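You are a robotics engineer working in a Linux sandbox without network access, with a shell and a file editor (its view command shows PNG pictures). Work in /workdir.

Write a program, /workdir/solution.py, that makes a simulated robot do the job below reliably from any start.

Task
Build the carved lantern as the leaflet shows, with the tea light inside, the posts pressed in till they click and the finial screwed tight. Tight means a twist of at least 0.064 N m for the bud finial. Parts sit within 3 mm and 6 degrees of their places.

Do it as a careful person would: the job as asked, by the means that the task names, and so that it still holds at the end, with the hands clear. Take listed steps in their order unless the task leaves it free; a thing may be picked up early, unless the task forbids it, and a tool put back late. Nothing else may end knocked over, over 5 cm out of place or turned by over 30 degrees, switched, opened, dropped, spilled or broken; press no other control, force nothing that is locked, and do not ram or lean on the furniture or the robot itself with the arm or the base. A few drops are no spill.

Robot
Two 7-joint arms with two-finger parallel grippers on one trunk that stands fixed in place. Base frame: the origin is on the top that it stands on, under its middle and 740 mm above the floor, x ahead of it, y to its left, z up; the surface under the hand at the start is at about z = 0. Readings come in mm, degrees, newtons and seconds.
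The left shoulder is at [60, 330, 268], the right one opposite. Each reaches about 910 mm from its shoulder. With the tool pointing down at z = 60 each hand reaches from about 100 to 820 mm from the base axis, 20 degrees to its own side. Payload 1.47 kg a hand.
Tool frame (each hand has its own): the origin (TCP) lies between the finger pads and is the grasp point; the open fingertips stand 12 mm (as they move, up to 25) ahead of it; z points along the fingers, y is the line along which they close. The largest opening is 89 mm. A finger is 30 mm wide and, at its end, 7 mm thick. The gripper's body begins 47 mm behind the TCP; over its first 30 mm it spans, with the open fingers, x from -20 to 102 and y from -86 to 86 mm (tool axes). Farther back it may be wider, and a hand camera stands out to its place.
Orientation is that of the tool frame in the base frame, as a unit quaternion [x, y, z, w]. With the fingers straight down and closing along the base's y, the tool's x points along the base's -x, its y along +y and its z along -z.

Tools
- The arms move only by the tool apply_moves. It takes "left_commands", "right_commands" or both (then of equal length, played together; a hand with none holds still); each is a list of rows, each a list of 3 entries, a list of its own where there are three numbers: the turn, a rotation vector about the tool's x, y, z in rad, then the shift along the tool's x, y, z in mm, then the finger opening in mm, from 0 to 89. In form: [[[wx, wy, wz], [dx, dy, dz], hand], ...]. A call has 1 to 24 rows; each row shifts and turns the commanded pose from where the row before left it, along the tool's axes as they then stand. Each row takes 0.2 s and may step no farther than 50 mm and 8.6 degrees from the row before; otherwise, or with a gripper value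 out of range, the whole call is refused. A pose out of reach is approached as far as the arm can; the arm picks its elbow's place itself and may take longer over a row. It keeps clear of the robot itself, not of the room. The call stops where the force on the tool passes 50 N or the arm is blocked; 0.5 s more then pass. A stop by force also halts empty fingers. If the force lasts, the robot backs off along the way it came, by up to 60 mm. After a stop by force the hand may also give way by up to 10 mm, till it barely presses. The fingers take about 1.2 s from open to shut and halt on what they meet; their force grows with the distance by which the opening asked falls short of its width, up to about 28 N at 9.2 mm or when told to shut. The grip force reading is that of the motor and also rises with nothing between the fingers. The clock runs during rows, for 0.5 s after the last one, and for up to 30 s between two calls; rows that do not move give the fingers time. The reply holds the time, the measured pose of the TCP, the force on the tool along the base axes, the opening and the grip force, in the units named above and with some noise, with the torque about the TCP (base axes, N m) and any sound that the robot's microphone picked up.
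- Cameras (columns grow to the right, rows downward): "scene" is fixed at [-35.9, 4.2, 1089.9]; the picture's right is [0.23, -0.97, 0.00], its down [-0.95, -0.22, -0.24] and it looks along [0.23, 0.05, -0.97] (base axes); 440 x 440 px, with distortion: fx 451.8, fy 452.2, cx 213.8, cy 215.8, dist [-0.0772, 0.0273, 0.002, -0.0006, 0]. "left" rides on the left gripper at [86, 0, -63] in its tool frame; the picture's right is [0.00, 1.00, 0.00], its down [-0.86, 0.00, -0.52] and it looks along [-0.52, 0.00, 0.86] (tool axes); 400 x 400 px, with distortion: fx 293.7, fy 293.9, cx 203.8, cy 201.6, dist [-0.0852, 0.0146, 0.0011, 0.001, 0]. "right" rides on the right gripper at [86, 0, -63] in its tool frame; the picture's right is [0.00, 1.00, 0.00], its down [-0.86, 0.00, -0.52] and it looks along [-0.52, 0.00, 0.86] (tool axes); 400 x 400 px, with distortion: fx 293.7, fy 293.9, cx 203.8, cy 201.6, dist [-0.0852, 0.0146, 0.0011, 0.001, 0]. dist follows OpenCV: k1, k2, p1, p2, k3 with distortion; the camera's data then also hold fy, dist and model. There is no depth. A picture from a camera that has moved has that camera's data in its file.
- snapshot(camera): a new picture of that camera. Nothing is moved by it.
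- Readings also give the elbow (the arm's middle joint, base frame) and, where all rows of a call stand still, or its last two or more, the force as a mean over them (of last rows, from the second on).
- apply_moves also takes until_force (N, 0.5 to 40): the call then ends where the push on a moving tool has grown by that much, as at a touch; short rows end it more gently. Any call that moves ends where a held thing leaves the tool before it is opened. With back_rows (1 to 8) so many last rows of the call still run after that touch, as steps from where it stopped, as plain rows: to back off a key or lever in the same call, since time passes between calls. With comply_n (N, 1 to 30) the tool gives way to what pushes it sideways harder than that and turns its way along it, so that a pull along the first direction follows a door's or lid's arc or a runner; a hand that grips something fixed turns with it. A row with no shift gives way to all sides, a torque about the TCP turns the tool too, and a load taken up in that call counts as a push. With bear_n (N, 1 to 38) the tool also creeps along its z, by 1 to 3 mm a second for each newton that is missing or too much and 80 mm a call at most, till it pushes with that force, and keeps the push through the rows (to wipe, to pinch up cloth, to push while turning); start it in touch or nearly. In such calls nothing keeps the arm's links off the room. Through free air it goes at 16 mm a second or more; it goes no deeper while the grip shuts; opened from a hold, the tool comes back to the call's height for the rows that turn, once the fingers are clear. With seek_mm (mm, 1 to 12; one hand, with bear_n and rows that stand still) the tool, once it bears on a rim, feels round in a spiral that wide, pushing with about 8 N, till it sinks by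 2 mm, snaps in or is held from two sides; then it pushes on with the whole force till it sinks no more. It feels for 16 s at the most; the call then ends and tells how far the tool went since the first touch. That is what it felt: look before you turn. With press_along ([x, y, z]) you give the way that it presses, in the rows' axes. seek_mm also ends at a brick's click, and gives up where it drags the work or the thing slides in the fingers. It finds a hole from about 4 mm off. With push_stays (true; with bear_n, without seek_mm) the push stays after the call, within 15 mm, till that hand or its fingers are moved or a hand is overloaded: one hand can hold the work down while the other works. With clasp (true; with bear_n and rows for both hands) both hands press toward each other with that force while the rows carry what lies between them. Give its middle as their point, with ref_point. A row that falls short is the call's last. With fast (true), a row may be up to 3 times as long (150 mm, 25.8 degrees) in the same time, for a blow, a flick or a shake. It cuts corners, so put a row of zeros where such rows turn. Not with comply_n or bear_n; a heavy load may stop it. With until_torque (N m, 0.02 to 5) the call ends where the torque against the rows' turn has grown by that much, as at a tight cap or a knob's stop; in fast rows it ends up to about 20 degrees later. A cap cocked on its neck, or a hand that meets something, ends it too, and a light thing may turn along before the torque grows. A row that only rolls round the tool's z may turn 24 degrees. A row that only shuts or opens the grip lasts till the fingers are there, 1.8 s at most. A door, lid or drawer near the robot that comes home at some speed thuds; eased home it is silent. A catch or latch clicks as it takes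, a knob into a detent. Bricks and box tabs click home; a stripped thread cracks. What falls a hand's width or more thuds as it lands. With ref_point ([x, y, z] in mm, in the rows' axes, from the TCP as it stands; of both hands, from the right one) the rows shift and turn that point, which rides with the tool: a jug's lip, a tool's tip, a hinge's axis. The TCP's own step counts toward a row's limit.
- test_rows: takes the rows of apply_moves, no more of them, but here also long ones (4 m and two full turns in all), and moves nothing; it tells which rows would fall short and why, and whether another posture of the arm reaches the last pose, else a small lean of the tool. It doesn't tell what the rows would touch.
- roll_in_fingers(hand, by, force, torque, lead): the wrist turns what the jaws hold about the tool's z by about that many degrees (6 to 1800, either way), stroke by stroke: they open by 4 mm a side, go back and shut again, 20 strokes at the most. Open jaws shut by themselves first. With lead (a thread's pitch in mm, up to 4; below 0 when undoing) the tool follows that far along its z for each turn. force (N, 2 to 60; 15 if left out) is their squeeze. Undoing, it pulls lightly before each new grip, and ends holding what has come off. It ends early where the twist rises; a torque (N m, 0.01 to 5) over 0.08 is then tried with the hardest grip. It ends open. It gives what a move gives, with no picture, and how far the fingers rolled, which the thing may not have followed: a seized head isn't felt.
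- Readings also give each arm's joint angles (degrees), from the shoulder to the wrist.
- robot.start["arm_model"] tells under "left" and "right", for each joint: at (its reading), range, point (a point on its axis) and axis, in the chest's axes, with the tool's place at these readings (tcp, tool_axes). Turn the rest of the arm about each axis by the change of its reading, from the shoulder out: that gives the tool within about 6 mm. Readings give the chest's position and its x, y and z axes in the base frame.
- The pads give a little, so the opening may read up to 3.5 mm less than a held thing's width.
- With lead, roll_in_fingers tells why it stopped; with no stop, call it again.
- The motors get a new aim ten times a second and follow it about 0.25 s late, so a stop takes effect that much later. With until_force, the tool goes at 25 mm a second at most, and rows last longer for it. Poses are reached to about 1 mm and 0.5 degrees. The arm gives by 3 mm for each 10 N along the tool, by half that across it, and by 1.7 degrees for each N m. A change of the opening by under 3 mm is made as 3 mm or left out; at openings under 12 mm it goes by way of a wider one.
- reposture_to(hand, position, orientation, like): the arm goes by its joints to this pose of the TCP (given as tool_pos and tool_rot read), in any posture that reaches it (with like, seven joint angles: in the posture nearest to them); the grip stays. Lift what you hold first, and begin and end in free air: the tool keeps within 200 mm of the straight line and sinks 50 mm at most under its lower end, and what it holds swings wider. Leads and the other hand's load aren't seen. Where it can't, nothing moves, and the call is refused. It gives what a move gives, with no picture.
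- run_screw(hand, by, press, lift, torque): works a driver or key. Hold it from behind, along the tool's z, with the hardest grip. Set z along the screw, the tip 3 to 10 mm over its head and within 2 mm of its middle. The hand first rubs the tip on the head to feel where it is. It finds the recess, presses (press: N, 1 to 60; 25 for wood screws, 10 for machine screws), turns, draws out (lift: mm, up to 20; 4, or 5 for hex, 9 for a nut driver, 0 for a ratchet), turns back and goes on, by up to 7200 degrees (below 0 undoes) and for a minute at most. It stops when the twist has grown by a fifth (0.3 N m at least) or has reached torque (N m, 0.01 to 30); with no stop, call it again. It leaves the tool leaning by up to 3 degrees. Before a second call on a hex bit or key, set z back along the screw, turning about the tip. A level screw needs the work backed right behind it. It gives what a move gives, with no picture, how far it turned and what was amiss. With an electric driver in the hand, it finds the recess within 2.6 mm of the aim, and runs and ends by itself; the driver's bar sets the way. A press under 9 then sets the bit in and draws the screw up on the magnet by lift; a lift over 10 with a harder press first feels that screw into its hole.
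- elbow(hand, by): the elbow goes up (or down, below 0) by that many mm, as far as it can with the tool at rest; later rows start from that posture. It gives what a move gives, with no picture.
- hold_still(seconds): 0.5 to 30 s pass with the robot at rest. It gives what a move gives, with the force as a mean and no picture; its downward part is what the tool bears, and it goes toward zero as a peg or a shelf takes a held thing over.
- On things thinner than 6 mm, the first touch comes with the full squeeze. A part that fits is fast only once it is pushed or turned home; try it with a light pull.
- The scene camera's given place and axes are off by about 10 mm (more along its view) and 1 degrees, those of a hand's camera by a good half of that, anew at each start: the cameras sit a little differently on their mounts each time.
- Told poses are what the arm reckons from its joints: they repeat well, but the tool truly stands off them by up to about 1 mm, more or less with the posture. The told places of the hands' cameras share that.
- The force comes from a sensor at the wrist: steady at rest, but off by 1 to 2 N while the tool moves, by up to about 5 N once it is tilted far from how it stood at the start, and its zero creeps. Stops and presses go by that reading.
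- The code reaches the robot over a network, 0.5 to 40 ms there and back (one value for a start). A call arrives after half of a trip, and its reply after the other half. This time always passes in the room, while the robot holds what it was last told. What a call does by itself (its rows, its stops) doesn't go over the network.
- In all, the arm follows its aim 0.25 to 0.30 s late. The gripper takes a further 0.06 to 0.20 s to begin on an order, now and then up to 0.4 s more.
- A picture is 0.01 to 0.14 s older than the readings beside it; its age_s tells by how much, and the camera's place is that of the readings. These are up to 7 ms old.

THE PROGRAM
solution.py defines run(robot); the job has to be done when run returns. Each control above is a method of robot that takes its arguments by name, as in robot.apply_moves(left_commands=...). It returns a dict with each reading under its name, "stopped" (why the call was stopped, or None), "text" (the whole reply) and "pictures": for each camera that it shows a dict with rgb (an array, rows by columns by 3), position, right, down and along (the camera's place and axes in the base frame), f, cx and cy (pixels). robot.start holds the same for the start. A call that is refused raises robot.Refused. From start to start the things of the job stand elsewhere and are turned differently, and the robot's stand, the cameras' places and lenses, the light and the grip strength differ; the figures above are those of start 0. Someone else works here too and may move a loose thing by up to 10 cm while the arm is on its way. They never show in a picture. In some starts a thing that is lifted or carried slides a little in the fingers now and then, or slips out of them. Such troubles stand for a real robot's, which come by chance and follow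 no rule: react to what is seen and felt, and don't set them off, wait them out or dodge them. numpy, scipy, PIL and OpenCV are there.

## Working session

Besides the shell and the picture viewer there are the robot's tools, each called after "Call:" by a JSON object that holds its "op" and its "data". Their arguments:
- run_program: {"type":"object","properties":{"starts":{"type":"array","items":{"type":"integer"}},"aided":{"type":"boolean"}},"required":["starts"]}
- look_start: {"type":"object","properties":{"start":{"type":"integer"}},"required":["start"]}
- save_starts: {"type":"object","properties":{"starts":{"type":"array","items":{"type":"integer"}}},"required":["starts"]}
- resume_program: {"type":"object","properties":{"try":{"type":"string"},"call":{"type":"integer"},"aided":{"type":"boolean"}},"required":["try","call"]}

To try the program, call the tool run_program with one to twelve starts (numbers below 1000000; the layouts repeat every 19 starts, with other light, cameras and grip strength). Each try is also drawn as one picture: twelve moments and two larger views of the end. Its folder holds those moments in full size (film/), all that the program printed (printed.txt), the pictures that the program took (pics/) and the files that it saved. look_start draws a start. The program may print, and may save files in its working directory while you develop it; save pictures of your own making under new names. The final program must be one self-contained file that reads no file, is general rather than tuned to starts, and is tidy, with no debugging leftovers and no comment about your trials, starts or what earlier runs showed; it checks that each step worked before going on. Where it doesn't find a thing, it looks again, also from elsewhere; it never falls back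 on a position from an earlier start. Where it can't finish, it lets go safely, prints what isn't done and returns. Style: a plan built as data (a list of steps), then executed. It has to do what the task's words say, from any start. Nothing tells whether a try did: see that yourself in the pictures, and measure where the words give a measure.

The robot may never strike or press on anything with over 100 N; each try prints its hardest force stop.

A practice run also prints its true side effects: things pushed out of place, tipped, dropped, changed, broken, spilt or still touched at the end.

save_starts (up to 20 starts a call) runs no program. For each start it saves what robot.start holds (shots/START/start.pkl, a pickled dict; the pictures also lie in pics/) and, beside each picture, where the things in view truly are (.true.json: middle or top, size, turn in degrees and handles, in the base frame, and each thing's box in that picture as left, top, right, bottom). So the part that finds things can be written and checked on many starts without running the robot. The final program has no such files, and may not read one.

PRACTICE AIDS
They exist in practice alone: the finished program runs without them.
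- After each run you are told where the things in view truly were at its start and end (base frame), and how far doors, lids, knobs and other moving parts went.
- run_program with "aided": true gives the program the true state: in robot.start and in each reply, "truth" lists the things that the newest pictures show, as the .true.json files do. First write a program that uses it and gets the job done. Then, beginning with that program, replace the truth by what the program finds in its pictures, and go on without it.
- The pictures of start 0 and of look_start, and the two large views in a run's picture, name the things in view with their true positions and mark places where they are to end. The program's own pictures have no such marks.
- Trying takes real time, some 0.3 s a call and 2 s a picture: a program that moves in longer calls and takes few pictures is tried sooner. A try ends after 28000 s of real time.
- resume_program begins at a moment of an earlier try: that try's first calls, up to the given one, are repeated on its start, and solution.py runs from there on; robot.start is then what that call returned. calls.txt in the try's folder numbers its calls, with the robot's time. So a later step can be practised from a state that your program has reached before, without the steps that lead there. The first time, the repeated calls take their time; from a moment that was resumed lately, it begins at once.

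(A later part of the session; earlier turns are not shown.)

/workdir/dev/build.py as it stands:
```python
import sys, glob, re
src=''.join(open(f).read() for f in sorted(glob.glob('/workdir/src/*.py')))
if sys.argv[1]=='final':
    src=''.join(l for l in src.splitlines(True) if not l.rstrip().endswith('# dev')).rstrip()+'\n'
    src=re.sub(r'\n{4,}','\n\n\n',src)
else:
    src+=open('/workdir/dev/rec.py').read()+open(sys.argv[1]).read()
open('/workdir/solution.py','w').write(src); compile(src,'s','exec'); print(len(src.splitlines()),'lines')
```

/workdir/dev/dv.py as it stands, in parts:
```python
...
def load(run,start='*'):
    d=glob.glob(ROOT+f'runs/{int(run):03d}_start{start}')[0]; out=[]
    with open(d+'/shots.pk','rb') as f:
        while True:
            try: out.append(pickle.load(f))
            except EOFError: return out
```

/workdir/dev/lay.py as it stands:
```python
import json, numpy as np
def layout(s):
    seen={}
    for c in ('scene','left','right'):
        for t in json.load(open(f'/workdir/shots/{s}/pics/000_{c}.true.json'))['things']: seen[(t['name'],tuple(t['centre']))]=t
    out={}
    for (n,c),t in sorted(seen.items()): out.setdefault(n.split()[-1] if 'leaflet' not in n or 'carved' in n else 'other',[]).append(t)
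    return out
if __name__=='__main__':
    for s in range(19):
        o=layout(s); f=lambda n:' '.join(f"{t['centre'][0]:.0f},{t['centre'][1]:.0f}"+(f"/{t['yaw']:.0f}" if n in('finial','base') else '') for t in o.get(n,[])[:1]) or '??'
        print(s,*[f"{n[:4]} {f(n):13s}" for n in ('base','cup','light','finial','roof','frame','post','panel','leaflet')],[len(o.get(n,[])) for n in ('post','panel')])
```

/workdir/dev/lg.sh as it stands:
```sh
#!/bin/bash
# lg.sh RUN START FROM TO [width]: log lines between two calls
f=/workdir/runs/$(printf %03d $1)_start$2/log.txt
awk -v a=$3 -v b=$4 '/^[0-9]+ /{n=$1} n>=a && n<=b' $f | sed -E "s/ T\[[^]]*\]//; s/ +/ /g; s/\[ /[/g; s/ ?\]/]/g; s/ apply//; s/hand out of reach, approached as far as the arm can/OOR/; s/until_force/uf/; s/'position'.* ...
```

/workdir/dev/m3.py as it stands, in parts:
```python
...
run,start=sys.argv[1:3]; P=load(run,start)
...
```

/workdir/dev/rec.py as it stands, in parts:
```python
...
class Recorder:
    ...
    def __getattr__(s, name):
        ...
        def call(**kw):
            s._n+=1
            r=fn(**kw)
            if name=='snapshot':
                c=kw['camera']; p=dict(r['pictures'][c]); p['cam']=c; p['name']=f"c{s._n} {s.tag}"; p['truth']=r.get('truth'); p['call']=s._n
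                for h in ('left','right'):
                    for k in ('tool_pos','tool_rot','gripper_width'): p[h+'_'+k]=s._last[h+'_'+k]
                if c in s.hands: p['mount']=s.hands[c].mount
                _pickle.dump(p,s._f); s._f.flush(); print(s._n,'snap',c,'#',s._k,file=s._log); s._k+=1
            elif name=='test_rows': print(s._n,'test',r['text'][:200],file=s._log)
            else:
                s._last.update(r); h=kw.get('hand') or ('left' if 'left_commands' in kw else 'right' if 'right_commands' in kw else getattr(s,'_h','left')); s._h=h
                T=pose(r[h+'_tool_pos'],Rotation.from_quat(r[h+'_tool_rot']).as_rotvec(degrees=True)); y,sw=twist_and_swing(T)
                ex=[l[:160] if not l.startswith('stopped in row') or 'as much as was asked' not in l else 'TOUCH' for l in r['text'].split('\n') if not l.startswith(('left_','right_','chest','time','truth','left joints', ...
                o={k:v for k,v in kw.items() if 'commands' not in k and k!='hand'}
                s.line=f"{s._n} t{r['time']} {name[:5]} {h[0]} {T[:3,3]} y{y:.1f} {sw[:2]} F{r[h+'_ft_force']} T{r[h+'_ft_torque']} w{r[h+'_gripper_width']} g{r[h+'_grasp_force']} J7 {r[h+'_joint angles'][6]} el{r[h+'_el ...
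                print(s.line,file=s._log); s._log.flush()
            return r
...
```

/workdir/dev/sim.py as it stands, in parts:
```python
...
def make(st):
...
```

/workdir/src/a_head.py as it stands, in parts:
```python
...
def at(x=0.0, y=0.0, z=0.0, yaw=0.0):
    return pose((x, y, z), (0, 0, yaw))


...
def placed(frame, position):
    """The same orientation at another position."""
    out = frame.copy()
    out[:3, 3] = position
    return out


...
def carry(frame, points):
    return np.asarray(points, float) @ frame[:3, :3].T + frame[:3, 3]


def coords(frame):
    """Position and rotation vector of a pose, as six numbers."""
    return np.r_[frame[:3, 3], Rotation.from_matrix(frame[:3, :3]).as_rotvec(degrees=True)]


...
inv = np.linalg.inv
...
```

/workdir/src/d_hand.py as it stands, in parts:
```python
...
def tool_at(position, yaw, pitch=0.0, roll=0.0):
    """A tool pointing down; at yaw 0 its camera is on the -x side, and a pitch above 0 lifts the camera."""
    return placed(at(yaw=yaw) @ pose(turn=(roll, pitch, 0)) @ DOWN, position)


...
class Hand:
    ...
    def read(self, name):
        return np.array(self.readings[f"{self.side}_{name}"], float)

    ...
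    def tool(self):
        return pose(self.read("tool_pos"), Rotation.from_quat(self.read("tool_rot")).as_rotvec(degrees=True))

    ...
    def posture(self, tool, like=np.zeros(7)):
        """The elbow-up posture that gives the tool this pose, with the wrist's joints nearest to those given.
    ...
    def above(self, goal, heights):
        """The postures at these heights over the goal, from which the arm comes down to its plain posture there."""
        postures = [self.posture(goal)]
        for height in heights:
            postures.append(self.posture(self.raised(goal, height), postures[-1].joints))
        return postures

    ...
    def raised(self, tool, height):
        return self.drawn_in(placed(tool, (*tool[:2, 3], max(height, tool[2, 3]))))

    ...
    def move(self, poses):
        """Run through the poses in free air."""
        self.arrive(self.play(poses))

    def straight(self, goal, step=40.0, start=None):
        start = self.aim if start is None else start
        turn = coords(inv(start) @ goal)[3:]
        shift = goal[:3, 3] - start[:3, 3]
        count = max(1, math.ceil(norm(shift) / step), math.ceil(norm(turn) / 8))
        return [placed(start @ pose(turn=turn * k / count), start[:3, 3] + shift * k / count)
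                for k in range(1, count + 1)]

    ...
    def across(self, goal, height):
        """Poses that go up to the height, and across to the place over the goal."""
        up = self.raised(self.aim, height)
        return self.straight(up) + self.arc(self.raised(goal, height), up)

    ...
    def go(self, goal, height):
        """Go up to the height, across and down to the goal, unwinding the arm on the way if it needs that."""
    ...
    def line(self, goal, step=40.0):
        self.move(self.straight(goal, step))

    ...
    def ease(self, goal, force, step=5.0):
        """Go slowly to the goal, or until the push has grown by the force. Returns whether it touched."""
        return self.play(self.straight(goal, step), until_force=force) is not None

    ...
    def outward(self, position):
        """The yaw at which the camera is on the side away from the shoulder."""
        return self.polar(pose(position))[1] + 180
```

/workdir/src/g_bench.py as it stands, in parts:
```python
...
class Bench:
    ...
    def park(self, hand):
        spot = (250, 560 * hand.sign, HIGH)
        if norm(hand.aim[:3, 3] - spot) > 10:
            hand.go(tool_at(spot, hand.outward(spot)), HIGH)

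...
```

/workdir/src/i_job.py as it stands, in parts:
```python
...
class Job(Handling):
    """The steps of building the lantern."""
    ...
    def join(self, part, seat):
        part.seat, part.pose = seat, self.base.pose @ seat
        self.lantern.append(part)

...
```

```bash
cd /workdir/dev; cat dv.py | head -40; cat > k6.py <<'E'
from dv import *
from sim import *
j=make(5); h=j.hands[1]
for pitch in (60,45):
  for r in (250,330,410,490,570):
    print('pitch',pitch,'r',r)
    for psi in (0,45,60,75,90,105,120,135):
        T=tool_at((60+r,-330,30),180+psi,pitch)
        ps=h.above(T,(100,200,330))
        print('   ',psi,' | '.join(f"{p.span:.0f} {p.joints[[1,3,4,5,6]].round().astype(int)}" for p in ps), all(map(easy,ps)))
E
python3 k6.py | head -48; python3 - <<'E'
import pickle
s=pickle.load(open('/workdir/shots/5/start.pkl','rb'))
for j in s['arm_model']['right']['joints'] if 'joints' in s['arm_model']['right'] else s['arm_model']['right']: print(j)
E
```

```text
import types, sys, glob, pickle, json, os, time
ROOT='/workdir/'
for f in sorted(glob.glob(ROOT+'src/*.py')): exec(compile(open(f).read(),f,'exec'),globals())
np.set_printoptions(precision=2,suppress=True,linewidth=200)
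def mkview(p,mount=MOUNT,w=None):
    c=p['cam']; v=View(p,types.SimpleNamespace(tool=pose(p[c+'_tool_pos']),width=p.get(c+'_gripper_width',89) if w is None else w,mount=mount)); v.name=p.get('name',''); return v
def draw(v,items,sc=2,crop=None,others=(),gain=1.0,label='',size=None):
    im=np.clip(v.rgb[:,:,::-1]*gain,0,255).astype(np.uint8); x0=y0=0
    tr=[]
    for shape,T in items:
        e=v.visible(shape,T,others)
        if len(e): px,n=v.traces(e,T); g,c=v.nearest_edges(px,n,1.5); tr.append((px,(np.abs(g)<0.8)&(c>0.08)))
    if crop and tr:
        a=np.vstack([t[0] for t in tr]); c=(a.min(0)+a.max(0))/2; h=int(min(200,(a.max(0)-a.min(0)).max()/2+12))
        x0,y0=np.clip((c-h).astype(int),0,400-2*h); im=im[y0:y0+2*h,x0:x0+2*h]; sc=crop/(2*h)
    im=cv2.resize(im,(crop or int(400*sc),)*2,interpolation=cv2.INTER_CUBIC)
    if crop and not tr: sc=crop/400
    for px,ok in tr:
        for q,o in zip((px-(x0,y0)+0.5)*sc-0.5,ok): cv2.circle(im,tuple(int(t) for t in np.rint(q)),1,(0,255,0) if o else (255,80,0),-1)
    im=im[::-1,::-1].copy(); cv2.putText(im,label or getattr(v,'name',''),(3,14),0,0.45,(0,255,255),1); return im
def sheet(ims,cols,name='a'):
    ims=list(ims)
    while len(ims)%cols: ims.append(np.zeros_like(ims[0]))
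    cv2.imwrite(ROOT+f'out/{name}.png',np.vstack([np.hstack(ims[i:i+cols]) for i in range(0,len(ims),cols)]))
def load(run,start='*'):
    d=glob.glob(ROOT+f'runs/{int(run):03d}_start{start}')[0]; out=[]
    with open(d+'/shots.pk','rb') as f:
        while True:
            try: out.append(pickle.load(f))
            except EOFError: return out
pitch 60 r 250
    0 180 [ 77 172 148  -7  -3] | 110 [ 57 186 141 -16  -3] | 81 [-69 192 110 -61 -69] | 220 [ -71  164  123  -61 -105] False
    45 228 [ 45 163 -98 -51 -33] | 204 [  25  167 -107  -55  -15] | 213 [  -3  166 -118  -67   18] | 283 [ -25  152 -122  -83   51] False
    60 294 [  44  150 -114  -53  -15] | 271 [  28  154 -119  -59   -3] | 271 [   5  154 -125  -71   18] | 325 [ -14  143 -127  -87   45] False
    75 349 [  46  138 -126  -57   -6] | 328 [  31  143 -129  -64    3] | 323 [  12  144 -132  -75   18] | 366 [  -5  135 -133  -91   39] False
    90 401 [  48  127 -136  -63    3] | 379 [  36  132 -138  -69    9] | 371 [  19  134 -139  -80   18] | 405 [   3  126 -138  -96   36] False
    105 441 [  51  118 -144  -69    6] | 420 [  39  123 -145  -74    9] | 411 [  24  125 -146  -85   18] | 438 [  10  118 -144 -101   30] False
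    120 474 [  54  109 -152  -74    6] | 454 [  43  115 -152  -80    9] | 444 [  29  117 -153  -90   15] | 467 [  15  111 -150 -106   27] False
    135 393 [  28  129   22   81 -171] | 389 [  17  130   21   91 -168] | 405 [   5  126   20  105 -165] | 456 [  -3  114   23  125 -156] False
pitch 60 r 330
    0 196 [  58  169    1 -107   -3] | 135 [ 33 181   2 -93  -3] | 79 [-40 193   5 -33  -3] | 143 [-77 179   4  17  -3] False
    45 268 [ 44 155 -82 -60 -24] | 251 [ 27 158 -92 -60  -6] | 261 [   4  156 -104  -63   21] | 329 [ -15  143 -114  -72   54] True
    60 342 [  45  140 -104  -59   -6] | 322 [  31  144 -108  -62    3] | 328 [  13  143 -115  -69   24] | 381 [  -3  132 -121  -80   51] True
    75 405 [  49  126 -119  -62    3] | 389 [  36  130 -122  -67   12] | 389 [  21  130 -125  -75   27] | 427 [   6  121 -127  -88   45] False
    90 463 [  53  112 -131  -69   12] | 446 [  42  116 -132  -74   18] | 441 [  28  118 -134  -82   27] | 472 [  15  110 -133  -95   42] False
    105 509 [  58  100 -141  -76   15] | 491 [  47  105 -141  -81   18] | 486 [  34  106 -141  -89   27] | 510 [  23   99 -139 -103   39] False
    120 546 [  63   89 -149  -84   15] | 529 [  53   94 -149  -88   18] | 521 [  40   96 -148  -96   24] | 541 [  29   90 -146 -110   33] False
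    135 467 [  37  111   24   88 -168] | 463 [  28  112   23   96 -165] | 475 [  18  109   24  108 -159] | 520 [  11   97   26  126 -153] False
pitch 60 r 410
    0 240 [ 48 161   1 -88  -3] | 193 [ 26 170   2 -76  -3] | 159 [-12 176   4 -44  -3] | 198 [-45 169   4  -4  -3] False
    45 333 [ 45 142 -78 -61  -9] | 316 [ 31 145 -84 -60   3] | 327 [ 12 143 -96 -60  27] | 391 [  -3  129 -110  -66   60] True
    60 408 [  49  125 -100  -61    6] | 393 [  37  129 -104  -63   15] | 399 [  21  128 -111  -67   33] | 446 [   8  117 -117  -76   57] True
    75 475 [  54  109 -116  -66   15] | 462 [  43  112 -119  -70   24] | 462 [  30  112 -122  -76   36] | 498 [  19  103 -123  -86   54] False
    90 535 [  61   92 -129  -75   24] | 519 [  51   97 -129  -79   27] | 516 [  39   98 -130  -86   36] | 545 [  29   89 -129  -97   51] False
    105 584 [  69   75 -138  -86   27] | 569 [  59   81 -138  -89   30] | 563 [  47   83 -137  -95   36] | 588 [  38   73 -134 -108   51] False
    120 507 [  43  100   34   89 -159] | 503 [  35  102   34   95 -156] | 512 [  25   99   34  106 -150] | 548 [  19   88   38  121 -138] False
    135 541 [  49   90   25   97 -162] | 537 [  41   91   26  103 -159] | 548 [  32   88   26  114 -156] | 584 [  27   75   31  130 -144] False
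pitch 60 r 490
    0 299 [ 45 149   2 -74  -3] | 262 [ 27 156   2 -63  -3] | 238 [  1 161   3 -42  -3] | 266 [-24 155   0 -12   0] True
    45 409 [ 49 125 -78 -59   6] | 394 [ 37 129 -83 -57  15] | 404 [ 22 126 -95 -57  36] | 460 [  10  113 -109  -62   66] True
    60 482 [  55  107 -100  -62   18] | 470 [  44  110 -103  -63   27] | 475 [  32  109 -109  -67   42] | 516 [  21   98 -116  -75   63] True
    75 552 [  63   86 -116  -71   30] | 540 [  53   90 -118  -73   36] | 539 [  42   91 -120  -78   45] | 573 [  33   79 -122  -88   63] False
    90 613 [  75   61 -127  -84   39] | 600 [  64   68 -128  -86   42] | 597 [  54   69 -128  -91   48] | 625 [  48   54 -125 -102   66] False
    105 536 [  48   92   45   86 -150] | 531 [  40   93   45   91 -147] | 536 [  31   92   45   99 -138] | 567 [  25   81   47  112 -126] True
    120 579 [  56   77   36   97 -153] | 574 [  48   79   36  102 -147] | 581 [  40   76   38  111 -141] | 612 [  37   62   43  125 -129] False
    135 616 [  65   60   27  109 -156] | 612 [  57   62   28  114 -153] | 620 [  51   57   30  124 -147] | 634 [  45   47   36  138 -138] False
pitch 60 r 570
    0 366 [ 46 135   2 -61  -3] | 337 [ 32 141   3 -53  -3] | 318 [ 12 145   3 -37  -3] | 340 [ -7 140   3 -13  -3] True
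    45 490 [ 56 105 -82 -55  21] | 479 [ 45 108 -87 -55  30] | 488 [ 33 106 -97 -55  48] | 536 [  24   92 -111  -61   75] True
    60 565 [  65   82 -103  -63   36] | 554 [  55   86 -106  -64   42] | 560 [  45   84 -112  -68   57] | 595 [  38   70 -117  -76   75] True
    75 637 [  82   45 -119  -79   54] | 624 [  70   55 -119  -79   54] | 624 [  60   55 -120  -84   63] | 657 [  63   23 -120  -97   90] False
    90 557 [  53   85   56   80 -141] | 551 [  45   87   56   84 -138] | 554 [  35   86   54   90 -129] | 581 [  29   76   54  100 -117] True
    105 606 [  63   65   46   94 -141] | 601 [  55   68   46   98 -138] | 604 [  47   66   47  105 -129] | 631 [  45   50   51  117 -117] True
    120 649 [  85   24   41  116 -135] | 634 [  66   47   39  112 -138] | 634 [  58   47   42  119 -132] | 634 [  46   47   45  129 -126] False
    135 690 [  85   23   32  123 -144] | 635 [  66   47   29  120 -150] | 634 [  57   47   32  127 -144] | 634 [  45   47   36  138 -138] False
pitch 45 r 250
    0 119 [  52  184    5 -101   -3] | 52 [-35 203  13 -33  -3] | 57 [-144  199   -6   81   -3] | 184 [-94 171  -1  57  -3] False
    45 186 [ 26 171 -88 -42 -27] | 197 [   6  169 -110  -47    6] | 240 [ -17  160 -126  -60   42] | 330 [ -29  142 -133  -76   69] True
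at
range
point
axis
slides
tcp
tool_axesException ignored on flushing sys.stdout:
BrokenPipeError: [Errno 32] Broken pipe
```

```bash
cd /workdir; dev/lg.sh 21 12 150 206 200 | grep -v "test ok"; cat dev/m3.py; python3 - <<'E'
import pickle
s=pickle.load(open('/workdir/shots/5/start.pkl','rb'))
print(s['arm_model']['right']['range'], s['arm_model']['left']['range'])
E
```

```text
151 l [372.2 224. 184.7] y-105.1 [-0.18 0.14] F[-0.1, -0.5, 0.0] w64.8 g0.1 J7 74.2 el537 
152 l [373.5 225.5 86.3] y-105.1 [-0.41 0.03] F[0.0, -0.1, 0.1] w64.8 g0.0 J7 76.8 el557 
153 snap left # 24
sight cup follow [0.46 0.03 0.01 0. 0. 0.] 0.86 125 | [0.55 0.09 0.03 0. 0. 0.] 0.84 123 
154 l [373.6 225.2 78.6] y-105.1 [-0.32 -0.04] F[0.2, 0.1, 0.0] w64.8 g0.1 J7 77.7 el559 
155 l [375. 224.8 47.8] y-105.1 [0.04 -0.32] F[-0.2, 0.3, 2.0] w64.8 g0.0 J7 83.3 el562 {'uf': 5} ['TOUCH']
156 l [373.8 224.8 85.8] y-105.1 [-0.09 0.07] F[-0.1, -0.1, -0.1] w64.8 g0.0 J7 76.8 el557 
! c156 s1 put the cup in the bas: the cup is not where it was
159 l [356.9 258.7 359.9] y119.4 [-0.2 29.28] F[1.0, -0.3, 0.4] w64.8 g0.1 J7 -55.1 el492 
160 l [355.9 260. 360.7] y111.2 [-0.34 31.11] F[0.9, -0.1, 0.1] w64.8 g0.1 J7 -63.1 el494 
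161 l [355.9 260.2 360.8] y111.2 [-0.34 31.11] F[1.0, -0.1, 0.1] w64.8 g0.1 J7 -63.0 el494 
162 snap left # 25
165 l [341.8 201.4 361.7] y-148.2 [-0.2 31.05] F[0.7, -0.9, -0.1] w64.8 g0.1 J7 38.3 el434 
166 l [341.9 201.4 361.8] y-148.4 [-0.15 31.03] F[0.6, -0.9, -0.1] w64.8 g0.0 J7 38.2 el434 
167 repos l [342.2 200.9 360.9] y-148.4 [-0.04 31.] F[0.6, -0.8, -0.1] w64.8 g0.1 J7 83.1 el518 {like: [46.37, -43.05, 0.0, 137.45, -31.13, 79.98, 83.99]} 
168 l [341.9 201. 361.1] y-148.4 [0.07 30.97] F[0.5, -0.8, 0.0] w64.8 g0.0 J7 83.0 el518 
169 snap left # 26
find cup [374.11 224.1 0. 0. 0. 0.] 0.98 2.66 0.0
plan cup left 5.52 [18. -1. 0. 157. -3. 23. 126.] [58. -0. 0. 152. -2. 29. -6.]
171 l [373.9 224.7 190.9] y-75.0 [-0.09 -0.07] F[0.3, 0.1, 0.1] w64.8 g0.1 J7 128.6 el555 
172 l [374.2 224.3 86.5] y-75.2 [-0.16 0.02] F[0.4, 0.4, -0.2] w64.8 g0.1 J7 126.5 el565 
173 snap left # 27
sight cup follow [-0.26 0.53 -0.05 0. 0. 0.] 0.83 119 | [-0.32 0.72 0.02 0. 0. 0.] 0.81 116 
174 l [374.3 224.4 77.9] y-75.2 [0.07 -0.09] F[0.2, 0.0, 0.1] w64.8 g0.0 J7 126.2 el565 
175 l [375.2 224.4 47.9] y-75.5 [0.19 -0.43] F[-0.1, 0.2, 1.5] w64.8 g0.1 J7 124.2 el564 {'uf': 5} ['TOUCH']
176 l [373.6 224.5 85.5] y-74.9 [0.16 -0.02] F[0.3, 0.1, 0.2] w64.8 g0.0 J7 127.2 el565 
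! c176 s1 put the cup in the bas: the cup is not where it was
179 l [360.4 251.5 353.8] y150.8 [-0.02 23.85] F[0.9, -0.5, 0.2] w64.8 g0.0 J7 14.3 el439 
180 l [355.9 259.8 361.1] y111.2 [-0.25 31.18] F[0.9, 0.1, 0.1] w64.8 g0.1 J7 -22.0 el368 
181 l [355.9 259.8 361.3] y111.4 [-0.14 31.08] F[0.9, 0.1, 0.2] w64.8 g0.2 J7 -21.8 el369 
182 repos l [356.6 260.4 361.3] y111.4 [0.12 31.11] F[1.0, 0.0, 0.1] w64.8 g0.1 J7 -82.8 el514 {like: [-9.97, -44.59, 0.0, 138.59, 30.57, 80.67, -81.0]} 
183 l [356.6 260.4 361.2] y111.4 [0.18 31.02] F[1.0, 0.1, 0.2] w64.8 g0.1 J7 -82.7 el514 
184 snap left # 28
187 l [341.3 200.5 361.7] y-148.6 [-0.2 31.39] F[0.9, -0.9, 0.2] w64.8 g0.0 J7 19.7 el357 
188 l [341.3 200.9 361.4] y-148.7 [-0.26 31.29] F[0.7, -1.0, -0.1] w64.8 g0.0 J7 19.5 el357 
189 repos l [342.1 200.7 360.8] y-148.4 [-0.04 31.] F[0.6, -1.1, 0.0] w64.8 g0.1 J7 83.0 el518 {like: [46.44, -43.10, 0.0, 137.48, -31.12, 80.02, 83.99]} 
190 l [341. 200.7 362.1] y-148.4 [0.1 31.08] F[0.7, -0.9, -0.2] w64.8 g0.1 J7 83.0 el518 
191 snap left # 29
find cup [373.54 224.9 0. 0. 0. 0.] 0.99 2.62 0.0
plan cup right 6.97 [61. 46. 0. 83. 0. 51. -15.] [63. 6. 0. 143. 3. 31. 6.]
193 l [250. 560.7 329.7] y-129.7 [-0.05 -0.1] F[0.3, 0.0, -0.2] w64.8 g0.1 J7 44.4 el439 
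194 l [250.4 560.5 330.] y-129.7 [0.01 -0.26] F[0.2, 0.2, -0.1] w64.8 g0.0 J7 44.5 el439 
195 repos l [249.7 560.5 329.4] y-129.4 [-0.15 -0.05] F[0.3, 0.0, 0.1] w64.8 g0.0 J7 1.0 el538 {like: [-51.46, -35.29, 0.0, 131.58, -0.44, 83.69, 2.99]} 
196 l [250.3 559.3 330.5] y-129.4 [-0.21 0.1] F[0.2, 0.0, 0.0] w64.8 g0.1 J7 1.2 el537 
198 r [525.7 -39.2 254.3] y-137.3 [0.47 -0.06] F[-0.2, -0.5, 0.5] w64.8 g0.2 J7 -7.0 el538 
199 r [371.5 224.4 227.] y-105.1 [-0.03 -0.41] F[0.1, -0.4, 0.1] w64.8 g0.1 J7 -5.6 el472 
! c199 s1 put the cup in the bas: the right hand did not get to where it was sent (it fell short)
plan cup right 6.49 [61. 46. 0. 83. 0. 51. -45.] [63. 6. 0. 143. 3. 31. 6.]
201 r [373.8 225.2 187.] y-74.6 [0.09 0.07] F[-0.5, -0.3, 0.8] w64.8 g0.1 J7 -33.8 el466 
202 r [373.4 226. 87.1] y-74.7 [0.16 -0.02] F[-0.1, -0.2, 0.4] w64.8 g0.1 J7 -31.4 el443 
203 snap right # 30
sight cup follow [0.14 -0.44 0.04 0. 0. 0.] 0.54 77 | [0.26 -1.07 0.05 0. 0. 0.] 0.61 88 SHIFT
204 r [373.9 224.6 78.1] y-74.7 [0.09 0.07] F[-0.2, -0.2, -0.1] w64.8 g0.1 J7 -31.3 el441 
205 r [373.3 225.2 47.7] y-74.7 [0.07 -0.09] F[-0.4, -0.4, 0.7] w64.8 g0.1 J7 -30.6 el429 {'uf': 5} ['TOUCH']
206 r [373.8 223.7 86.8] y-75.2 [-0.03 0.41] F[-0.2, -0.1, 0.4] w64.8 g0.1 J7 -31.3 el444 
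STOPPED c206 s1 put the cup in the bas: the cup is not where it was
from dv import *
run,start=sys.argv[1:3]; P=load(run,start)
idx=[int(a) for a in sys.argv[4:]] or range(len(P)); sc=float(sys.argv[3])
sheet([draw(mkview(P[i]),[],sc,label=f"#{i} {P[i]['cam']} {P[i]['name']}") for i in idx],int(1650/(400*sc)))
[[-175.0, 175.0], [-116.0, 118.0], [-175.0, 175.0], [-3.0, 181.0], [-175.0, 175.0], [-95.0, 178.0], [-175.0, 175.0]] [[-175.0, 175.0], [-116.0, 118.0], [-175.0, 175.0], [-3.0, 181.0], [-175.0, 175.0], [-95.0, 178.0], [-175.0, 175.0]]
```

```bash
cd /workdir; grep -E "^(154|155|174|175|204|205) " runs/021_start12/log.txt | cut -c1-200; cd dev; python3 m3.py 21 12 1.0 24 25 27 30; ls ../runs/021_start12/film
```

```text
154 t170.5 apply l [373.6 225.2  78.6] y-105.1 [-0.32 -0.04] F[0.2, 0.1, 0.0] T[-0.02, 0.01, -0.01] w64.8 g0.1 J7 77.7 el559  
155 t172.6 apply l [375.  224.8  47.8] y-105.1 [ 0.04 -0.32] F[-0.2, 0.3, 2.0] T[-0.13, -0.01, -0.03] w64.8 g0.0 J7 83.3 el562 {'until_force': 5} ['TOUCH']
174 t193.8 apply l [374.3 224.4  77.9] y-75.2 [ 0.07 -0.09] F[0.2, 0.0, 0.1] T[-0.01, 0.03, -0.01] w64.8 g0.0 J7 126.2 el565  
175 t196.0 apply l [375.2 224.4  47.9] y-75.5 [ 0.19 -0.43] F[-0.1, 0.2, 1.5] T[-0.1, -0.01, -0.03] w64.8 g0.1 J7 124.2 el564 {'until_force': 5} ['TOUCH']
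204 t236.9 apply r [373.9 224.6  78.1] y-74.7 [0.09 0.07] F[-0.2, -0.2, -0.1] T[0.02, -0.02, 0.02] w64.8 g0.1 J7 -31.3 el441  
205 t239.1 apply r [373.3 225.2  47.7] y-74.7 [ 0.07 -0.09] F[-0.4, -0.4, 0.7] T[0.03, -0.05, 0.01] w64.8 g0.1 J7 -30.6 el429 {'until_force': 5} ['TOUCH']
00_0s.png
01_19s.png
02_30s.png
03_54s.png
04_72s.png
05_93s.png
06_107s.png
07_127s.png
08_164s.png
09_194s.png
10_216s.png
11_250s.png
```

View /workdir/out/a.png

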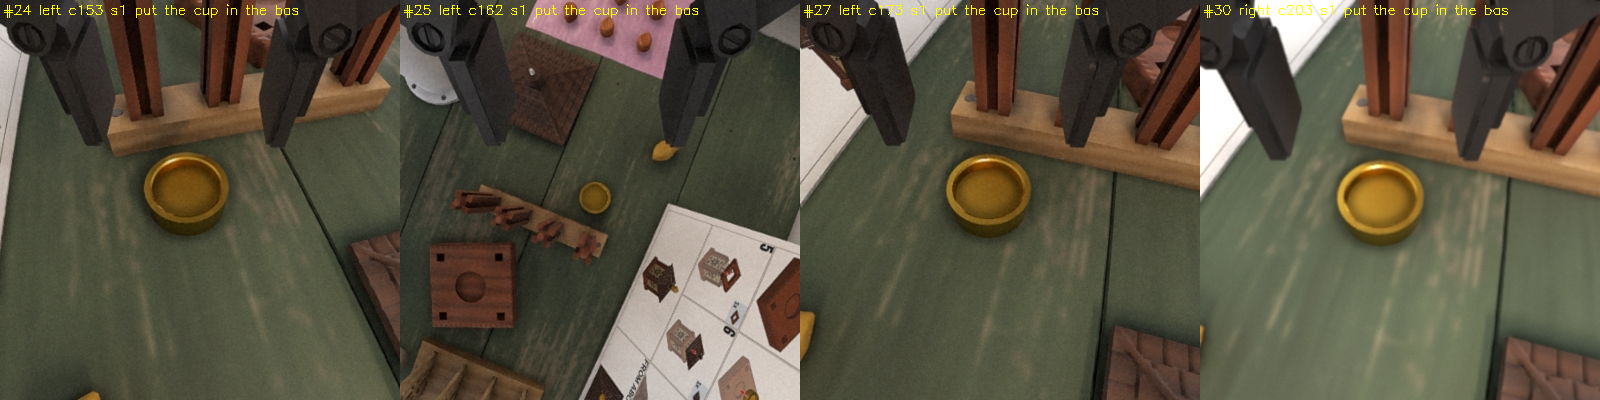

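```bash
cd /workdir; sed -i "s/J7 {r\[h+'_joint angles'\]\[6\]} el/J{np.round(r[h+'_joint angles']).astype(int)} el/" dev/rec.py; cat > dev/x7.py <<'E'
import sys as _sys
def run(robot):
    robot=Recorder(robot); job=Job(robot); L,R=job.hands
    J=lambda h: h.read('joint angles').round().astype(int)
    job.park(R)
    post=np.array([281.,110.]); way=np.array([-0.87,0.5]); wa=math.degrees(math.atan2(-way[1],-way[0]))
    for op in (65,26):
        L.opening=op
        for phi in ((180,150,120,90,50) if op==65 else (135,90)):
            out=[]
            for d in (95,85,75,66,58,50,43,36,28):
                p=post+d*way
                # tool direction phi (from tool x) faces the post
                for sgn in (1,-1):
                    T=tool_at((*p,175),wa-180+sgn*phi)
                    if abs(L.posture(T).joints[6])<150: break
                if d==95: L.go(T,200); L.call('elbow',hand='left',by=200)
                else: L.line(T)
                L.line(placed(T,(*p,175 if d<60 else 150)))
                t=L.ease(placed(T,(*p,30)),3,8)
                q=carry(inv(L.tool),(*post,141))
                out.append(f"({q[0]:.0f},{q[1]:.0f},{q[2]:.0f}){'*' if t else ''}")
                L.line(T)
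            print(op,phi,' '.join(out))
    job.park(L)
    R.opening=26
    def show(t): print(t,J(R),'el',R.read('elbow').round(),'want',R.posture(R.tool,J(R)).joints.round())
    def plain(T,h): R.move(R.across(T,h)+R.straight(T,start=R.raised(T,h)))
    def up():
        t0=R.readings['time']; T=R.tool; r=R.call('elbow',hand='right',by=300); show(f"   elbow {r['time']-t0:.1f}s {r['stopped']} {coords(inv(T)@R.tool).round(1)}")
    for T in (tool_at((283,-140,200),-90),tool_at((293,107,280),180),tool_at((250,-560,330),130),tool_at((174,-521,373),179,31),tool_at((236,-485,373),79,31),tool_at((250,-560,330),130)):
        try: plain(T,280); show('plain'); up()
        except Failed as e: print(e)
    for x,y,psi in ((500,-520,-100),(500,-520,100),(520,-150,-100),(520,-150,100)):
        T=tool_at((x,y,330),R.outward((x,y,0))+psi,60)
        try: plain(T,330); show(f'slant {psi}'); up(); R.line(placed(T,(x,y,120 if y<-400 else 290))); show('  down'); R.line(T); plain(tool_at((350,-400,330),170),330); show('  back')
        except Failed as e: print(e)
E
python3 dev/build.py dev/x7.py
```

```text
1718 lines
```

Call:
{"op": "run_program", "data": {"starts": [5]}}

```text
start 5: the program ran to its end; ended at 579 s after 317 calls; force stops 0; side effects: none; picture: runs/022_start5/film.png
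truly, at the start (base frame, mm): lantern base middle [228.0, -28.0, 13.0], turned 10.0 degrees; brass candle cup middle [453.0, -9.0, 9.0], turned 43.0 degrees; battery tea light middle [180.0, -179.0, 19.0], turned -76.0 degrees; pierced panel middle [281.0, -190.0, 57.0], turned -90.0 degrees; pierced panel middle [333.0, -190.0, 57.0], turned -90.0 degrees; pierced panel middle [385.0, -190.0, 57.0], turned -90.0 degrees; pierced panel middle [437.0, -190.0, 57.0], turned -90.0 degrees; top frame middle [221.0, -362.0, 7.0], turned -114.0 degrees; lantern roof middle [362.0, 250.0, 39.0], turned 63.0 degrees; grooved post middle [281.0, 110.0, 74.0], turned -90.0 degrees; grooved post middle [333.0, 110.0, 74.0], turned -90.0 degrees; grooved post middle [385.0, 110.0, 74.0], turned -90.0 degrees; grooved post middle [437.0, 110.0, 74.0], turned -90.0 degrees; bud finial middle [361.0, -66.0, 15.0], turned -17.0 degrees; carved lantern leaflet middle [614.0, -19.0, 133.0], turned -89.0 degrees; round petal middle [404.0, 438.0, 10.0], turned -89.0 degrees
truly, at the end (base frame, mm): lantern base middle [228.0, -28.0, 13.0], turned 10.0 degrees; brass candle cup middle [453.0, -9.0, 9.0], turned 43.0 degrees; battery tea light middle [180.0, -179.0, 19.0], turned -76.0 degrees; pierced panel middle [281.0, -190.0, 57.0], turned -90.0 degrees; pierced panel middle [333.0, -190.0, 57.0], turned -90.0 degrees; pierced panel middle [385.0, -190.0, 57.0], turned -90.0 degrees; pierced panel middle [437.0, -190.0, 57.0], turned -90.0 degrees; top frame middle [221.0, -362.0, 7.0], turned -114.0 degrees; lantern roof middle [362.0, 250.0, 39.0], turned 63.0 degrees; grooved post middle [281.0, 109.0, 74.0], turned -91.0 degrees; grooved post middle [333.0, 110.0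, 74.0], turned -90.0 degrees; grooved post middle [385.0, 110.0, 74.0], turned -90.0 degrees; grooved post middle [437.0, 110.0, 74.0], turned -90.0 degrees; bud finial middle [361.0, -66.0, 15.0], turned -17.0 degrees; round petal middle [274.0, 498.0, 10.0], turned 101.0 degrees; round petal middle [339.0, 498.0, 10.0], turned 101.0 degrees
[-79 -58  -8 142  24  92 -81] el [  11. -113.  465.] want [-94. -57.  -0. 141.  31.  97. -93.]
plain [-116  -97   30  139   35  101    8] el [214. -75. 276.] want [ -7. -55.  -0. 140. -31.  96.  90.]
   elbow 2.1s None [ 0.4 -0.3  0.8  0.3 -0.2  0.2] [-29 -57  10 142 -22  88  78] el [-125. -218.  472.] want [ -8. -55.  -0. 140. -31.  96.  90.]
plain [-10 -42 -28 131 -18  88  20] el [-103. -327.  517.] want [-50. -35.  -0. 132.   0.  84.  -3.]
   elbow 1.2s None [-0.2 -1.2  0.   0.  -0.   0. ] [-27 -38 -17 132 -10  85  11] el [ -71. -282.  531.] want [-49. -35.  -0. 132.   0.  84.  -3.]
slant -100 [-32  24  42  88 -59 117 131] el [ 209. -382.  520.] want [  1.  19.   0.  90. -49. 107. 123.]
   elbow 1.0s None [-0.1  0.4  0.5 -0.1  0.  -0.1] [-23  21  29  89 -55 113 129] el [ 207. -364.  525.] want [  1.  19.   0.  90. -49. 107. 123.]
  down [-22  37  25 100 -57  98 149] el [ 266. -388.  475.] want [ -1.  34.   0. 102. -47.  88. 141.]
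  back [  3 -36 -12 131  -7  84   4] el [ -71. -348.  535.] want [-13. -35.  -0. 132.   0.  84.  -6.]
slant 100 [ 76 -55 -92  94   5  87 -92] el [  54. -576.  435.] want [ -47.   19.    0.   89.   48.  107. -126.]
   elbow 1.5s None [ 0.6 -0.1 -0.3  0.  -0.  -0. ] [  95  -25 -132   91   36   98 -116] el [ 113. -482.  518.] want [ -47.   19.    0.   89.   48.  108. -126.]
  down [ 102  -40 -140  103   28   77 -130] el [ 139. -539.  464.] want [ -45.   34.    0.  101.   47.   89. -144.]
  back [  85   65 -137  128   40  106  -51] el [117. -84. 426.] want [-13. -36.  -0. 132.   0.  84.  -6.]
slant -100 [  86  100 -124   87   42  102   59] el [123. -40. 247.] want [ 45.  22.   0.  86. -50. 108. 123.]
   elbow 2.1s None [ 0.  -0.3  0.1  0.2 -0.   0. ] [ 79  27 -45  88 -36  98 115] el [ 129. -173.  512.] want [ 45.  22.   0.  86. -50. 108. 123.]
  down [ 78  29 -44  92 -34  94 118] el [ 131. -166.  506.] want [ 45.  23.   0.  90. -49. 104. 126.]
  back [ 74 -70 -43 127 -43 110  48] el [  21. -592.  403.] want [-13. -35.  -0. 132.   1.  84.  -6.]
slant 100 [135 -98 -59  88 -39 100 -60] el [ 299. -507.  257.] want [  -2.   22.    0.   86.   49.  107. -126.]
   elbow 2.0s None [ 0.2  0.1 -0.7  0.1  0.   0.1] [ 144  -27 -136   88   36   98 -115] el [ 218. -398.  511.] want [  -2.   22.    0.   86.   49.  108. -126.]
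  down [ 143  -30 -134   92   34   94 -118] el [ 224. -405.  505.] want [  -1.   23.    0.   89.   48.  104. -129.]
  back [ 103   52 -141  129   30   95  -38] el [  46. -121.  480.] want [-13. -35.  -0. 131.   0.  84.  -6.]
```

```bash
cd /workdir; head -14 runs/022_start5/printed.txt
```

```text
65 180 (-95,-1,-111) (-85,0,-111) (-75,1,-110) (-66,0,-92)* (-59,0,-92)* (-50,1,-81)* (-43,-0,-81)* (-37,-0,-81)* (-27,-0,-57)*
65 150 (-83,-47,-111) (-73,-43,-111) (-66,-38,-111) (-57,-34,-111) (-51,-29,-110) (-44,-26,-92)* (-38,-22,-92)* (-31,-19,-81)* (-25,-14,-57)*
65 120 (-49,82,-111) (-43,73,-111) (-38,65,-111) (-33,58,-112) (-30,51,-65)* (-25,43,9)* (-22,37,8)* (-18,31,10)* (-14,24,-45)*
65 90 (-0,96,-111) (0,85,-56)* (0,75,-46)* (-0,66,-36)* (-0,58,2)* (1,49,10)* (0,43,13)* (-1,37,21)* (-0,27,10)*
65 50 (62,73,-111) (56,65,-111) (49,57,-111) (42,50,-111) (37,45,-57)* (32,38,-47)* (28,34,-46)* (23,27,10)* (18,21,-46)*
26 135 (-67,-68,-111) (-60,-60,-111) (-53,-54,-111) (-47,-46,-111) (-41,-40,-111) (-36,-35,-93)* (-31,-29,-57)* (-25,-26,-57)* (-19,-20,15)*
26 90 (0,95,-111) (-1,85,-111) (-1,74,-51)* (1,66,-47)* (0,58,-37)* (-0,50,-33)* (-1,43,-27)* (-0,36,7)* (-0,28,18)*
plain [ 48 -34  -7 152  -4  62 -45] el [ -16. -426.  539.] want [ 41. -34.  -0. 152.   1.  62. -51.]
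   elbow 0.9s None [-0.7  0.7  0.1 -0.2  0.   0.2] [ 48 -35  -7 152  -4  62 -45] el [ -17. -427.  539.] want [ 41. -34.  -0. 152.   1.  62. -51.]
plain [ 44   3  18 104  -1  72  63] el [  96. -271.  558.] want [ 62.   3.   0. 104.   1.  72.  60.]
   elbow 0.8s None [ 0.2  0.2  0.   0.  -0.  -0.1] [ 44   3  18 104  -1  72  63] el [  96. -272.  558.] want [ 62.   3.   0. 104.   0.  72.  60.]
plain [ -4 -44 -31 130 -21  89  23] el [-111. -346.  511.] want [-50. -35.  -0. 131.   0.  84.  -3.]
   elbow 1.4s None [ 0.1 -0.8  0.2 -0.1  0.  -0. ] [-40 -35  -7 131  -4  84   4] el [ -42. -253.  537.] want [-49. -35.  -0. 131.   0.  84.  -3.]
plain [-28 -75 -28 144  -7  84 -42] el [-191. -224.  389.] want [-94. -57.  -0. 141.  31.  97. -93.]
```

```bash
cd /workdir
cat > dev/x8.py <<'E'
def run(robot):
    robot=Recorder(robot); job=Job(robot); L,R=job.hands
    R.opening=0
    J=lambda h: h.read('joint angles').round().astype(int)
    def show(t): print(t,J(R),'el',R.read('elbow').round(),'want',R.posture(R.tool,J(R)).joints.round(),R.tool[:3,3].round())
    def rep(T,like=True):
        kw=dict(like=R.posture(T).joints.tolist()) if like is True else dict(like=like) if like else {}
        try: R.call('reposture_to',hand='right',position=T[:3,3].tolist(),orientation=Rotation.from_matrix(T[:3,:3]).as_quat().tolist(),**kw); R.aim=T; show('  repostured'); return True
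        except robot.Refused as e: print('  refused',e)
    show('start'); print(J(L),L.tool[:3,3])
    T=R.tool
    rep(T) or rep(at(z=-60)@T) or rep(at(100,-100)@T) or rep(T,J(R).tolist())
    R.call('elbow',hand='right',by=300); show('elbow')
    rep(T)
E
python3 dev/build.py dev/x8.py
```

```text
1695 lines
```

Call:
{"op": "resume_program", "data": {"try": "021_start9", "call": 487}}

```text
start 9: the program ran to its end; ended at 638 s after 3 calls; force stops 0; side effects: none; picture: runs/023_start9/film.png
truly, at the start (base frame, mm): lantern base middle [294.0, 63.0, 13.0], turned -89.0 degrees; brass candle cup middle [130.0, -80.0, 9.0], turned 52.0 degrees; battery tea light middle [406.0, 49.0, 19.0], turned 75.0 degrees; pierced panel middle [231.0, -140.0, 57.0], turned -90.0 degrees; pierced panel middle [283.0, -140.0, 57.0], turned -90.0 degrees; pierced panel middle [335.0, -140.0, 57.0], turned -90.0 degrees; pierced panel middle [387.0, -140.0, 57.0], turned -90.0 degrees; top frame middle [372.0, -333.0, 7.0], turned -131.0 degrees; lantern roof middle [345.0, 331.0, 39.0], turned -47.0 degrees; grooved post middle [231.0, 160.0, 74.0], turned -90.0 degrees; grooved post middle [283.0, 160.0, 74.0], turned -90.0 degrees; grooved post middle [335.0, 160.0, 74.0], turned -90.0 degrees; grooved post middle [387.0, 160.0, 74.0], turned -90.0 degrees; bud finial middle [166.0, 2.0, 15.0], turned 95.0 degrees; carved lantern leaflet middle [573.0, -37.0, 133.0], turned -90.0 degrees
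truly, at the end (base frame, mm): lantern base middle [295.0, 62.0, 13.0], turned -89.0 degrees; brass candle cup middle [296.0, 62.0, 29.0], turned 0.0 degrees; battery tea light middle [296.0, 62.0, 49.0], turned -179.0 degrees; pierced panel middle [325.0, -48.0, 19.0], turned -85.0 degrees; pierced panel middle [282.0, -140.0, 57.0], turned -90.0 degrees; pierced panel middle [334.0, -141.0, 57.0], turned -90.0 degrees; pierced panel middle [383.0, -140.0, 57.0], turned -90.0 degrees; top frame middle [372.0, -333.0, 7.0], turned -131.0 degrees; lantern roof middle [345.0, 331.0, 39.0], turned -47.0 degrees; grooved post middle [274.0, -21.0, 11.0], turned -78.0 degrees; grooved post middle [173.0, 19.0, 21.0], turned 1.0 degrees; grooved post middle [248.0, 107.0, 78.0], turned -179.0 degrees; grooved post middle [340.0, 109.0, 78.0], turned -89.0 degrees; round petal middle [224.0, 548.0, 10.0], turned 101.0 degrees; round petal middle [289.0, 548.0, 10.0], turned 101.0 degrees; round petal middle [224.0, 488.0, 10.0], turned 97.0 degrees
start [ 10  17  67  69 -16 103  72] el [ 154. -264.  543.] want [ 62.   9.   0.  69.  -0. 102.  60.] [292. 105. 450.]
[-19 -34 -20 110 -10 101  12] [246.6 562.4 437.5]
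  repostured [ 60   9   2  69   0 102  61] el [ 106. -245.  550.] want [ 62.   9.   0.  69.  -0. 102.  60.] [291. 105. 450.]
elbow [ 60   9   2  69   0 102  61] el [ 106. -245.  550.] want [ 62.   9.   0.  69.  -0. 102.  60.] [291. 105. 449.]
  repostured [ 60   9   2  69   0 102  61] el [ 106. -245.  550.] want [ 62.   9.   0.  69.  -0. 102.  60.] [291. 105. 450.]
```

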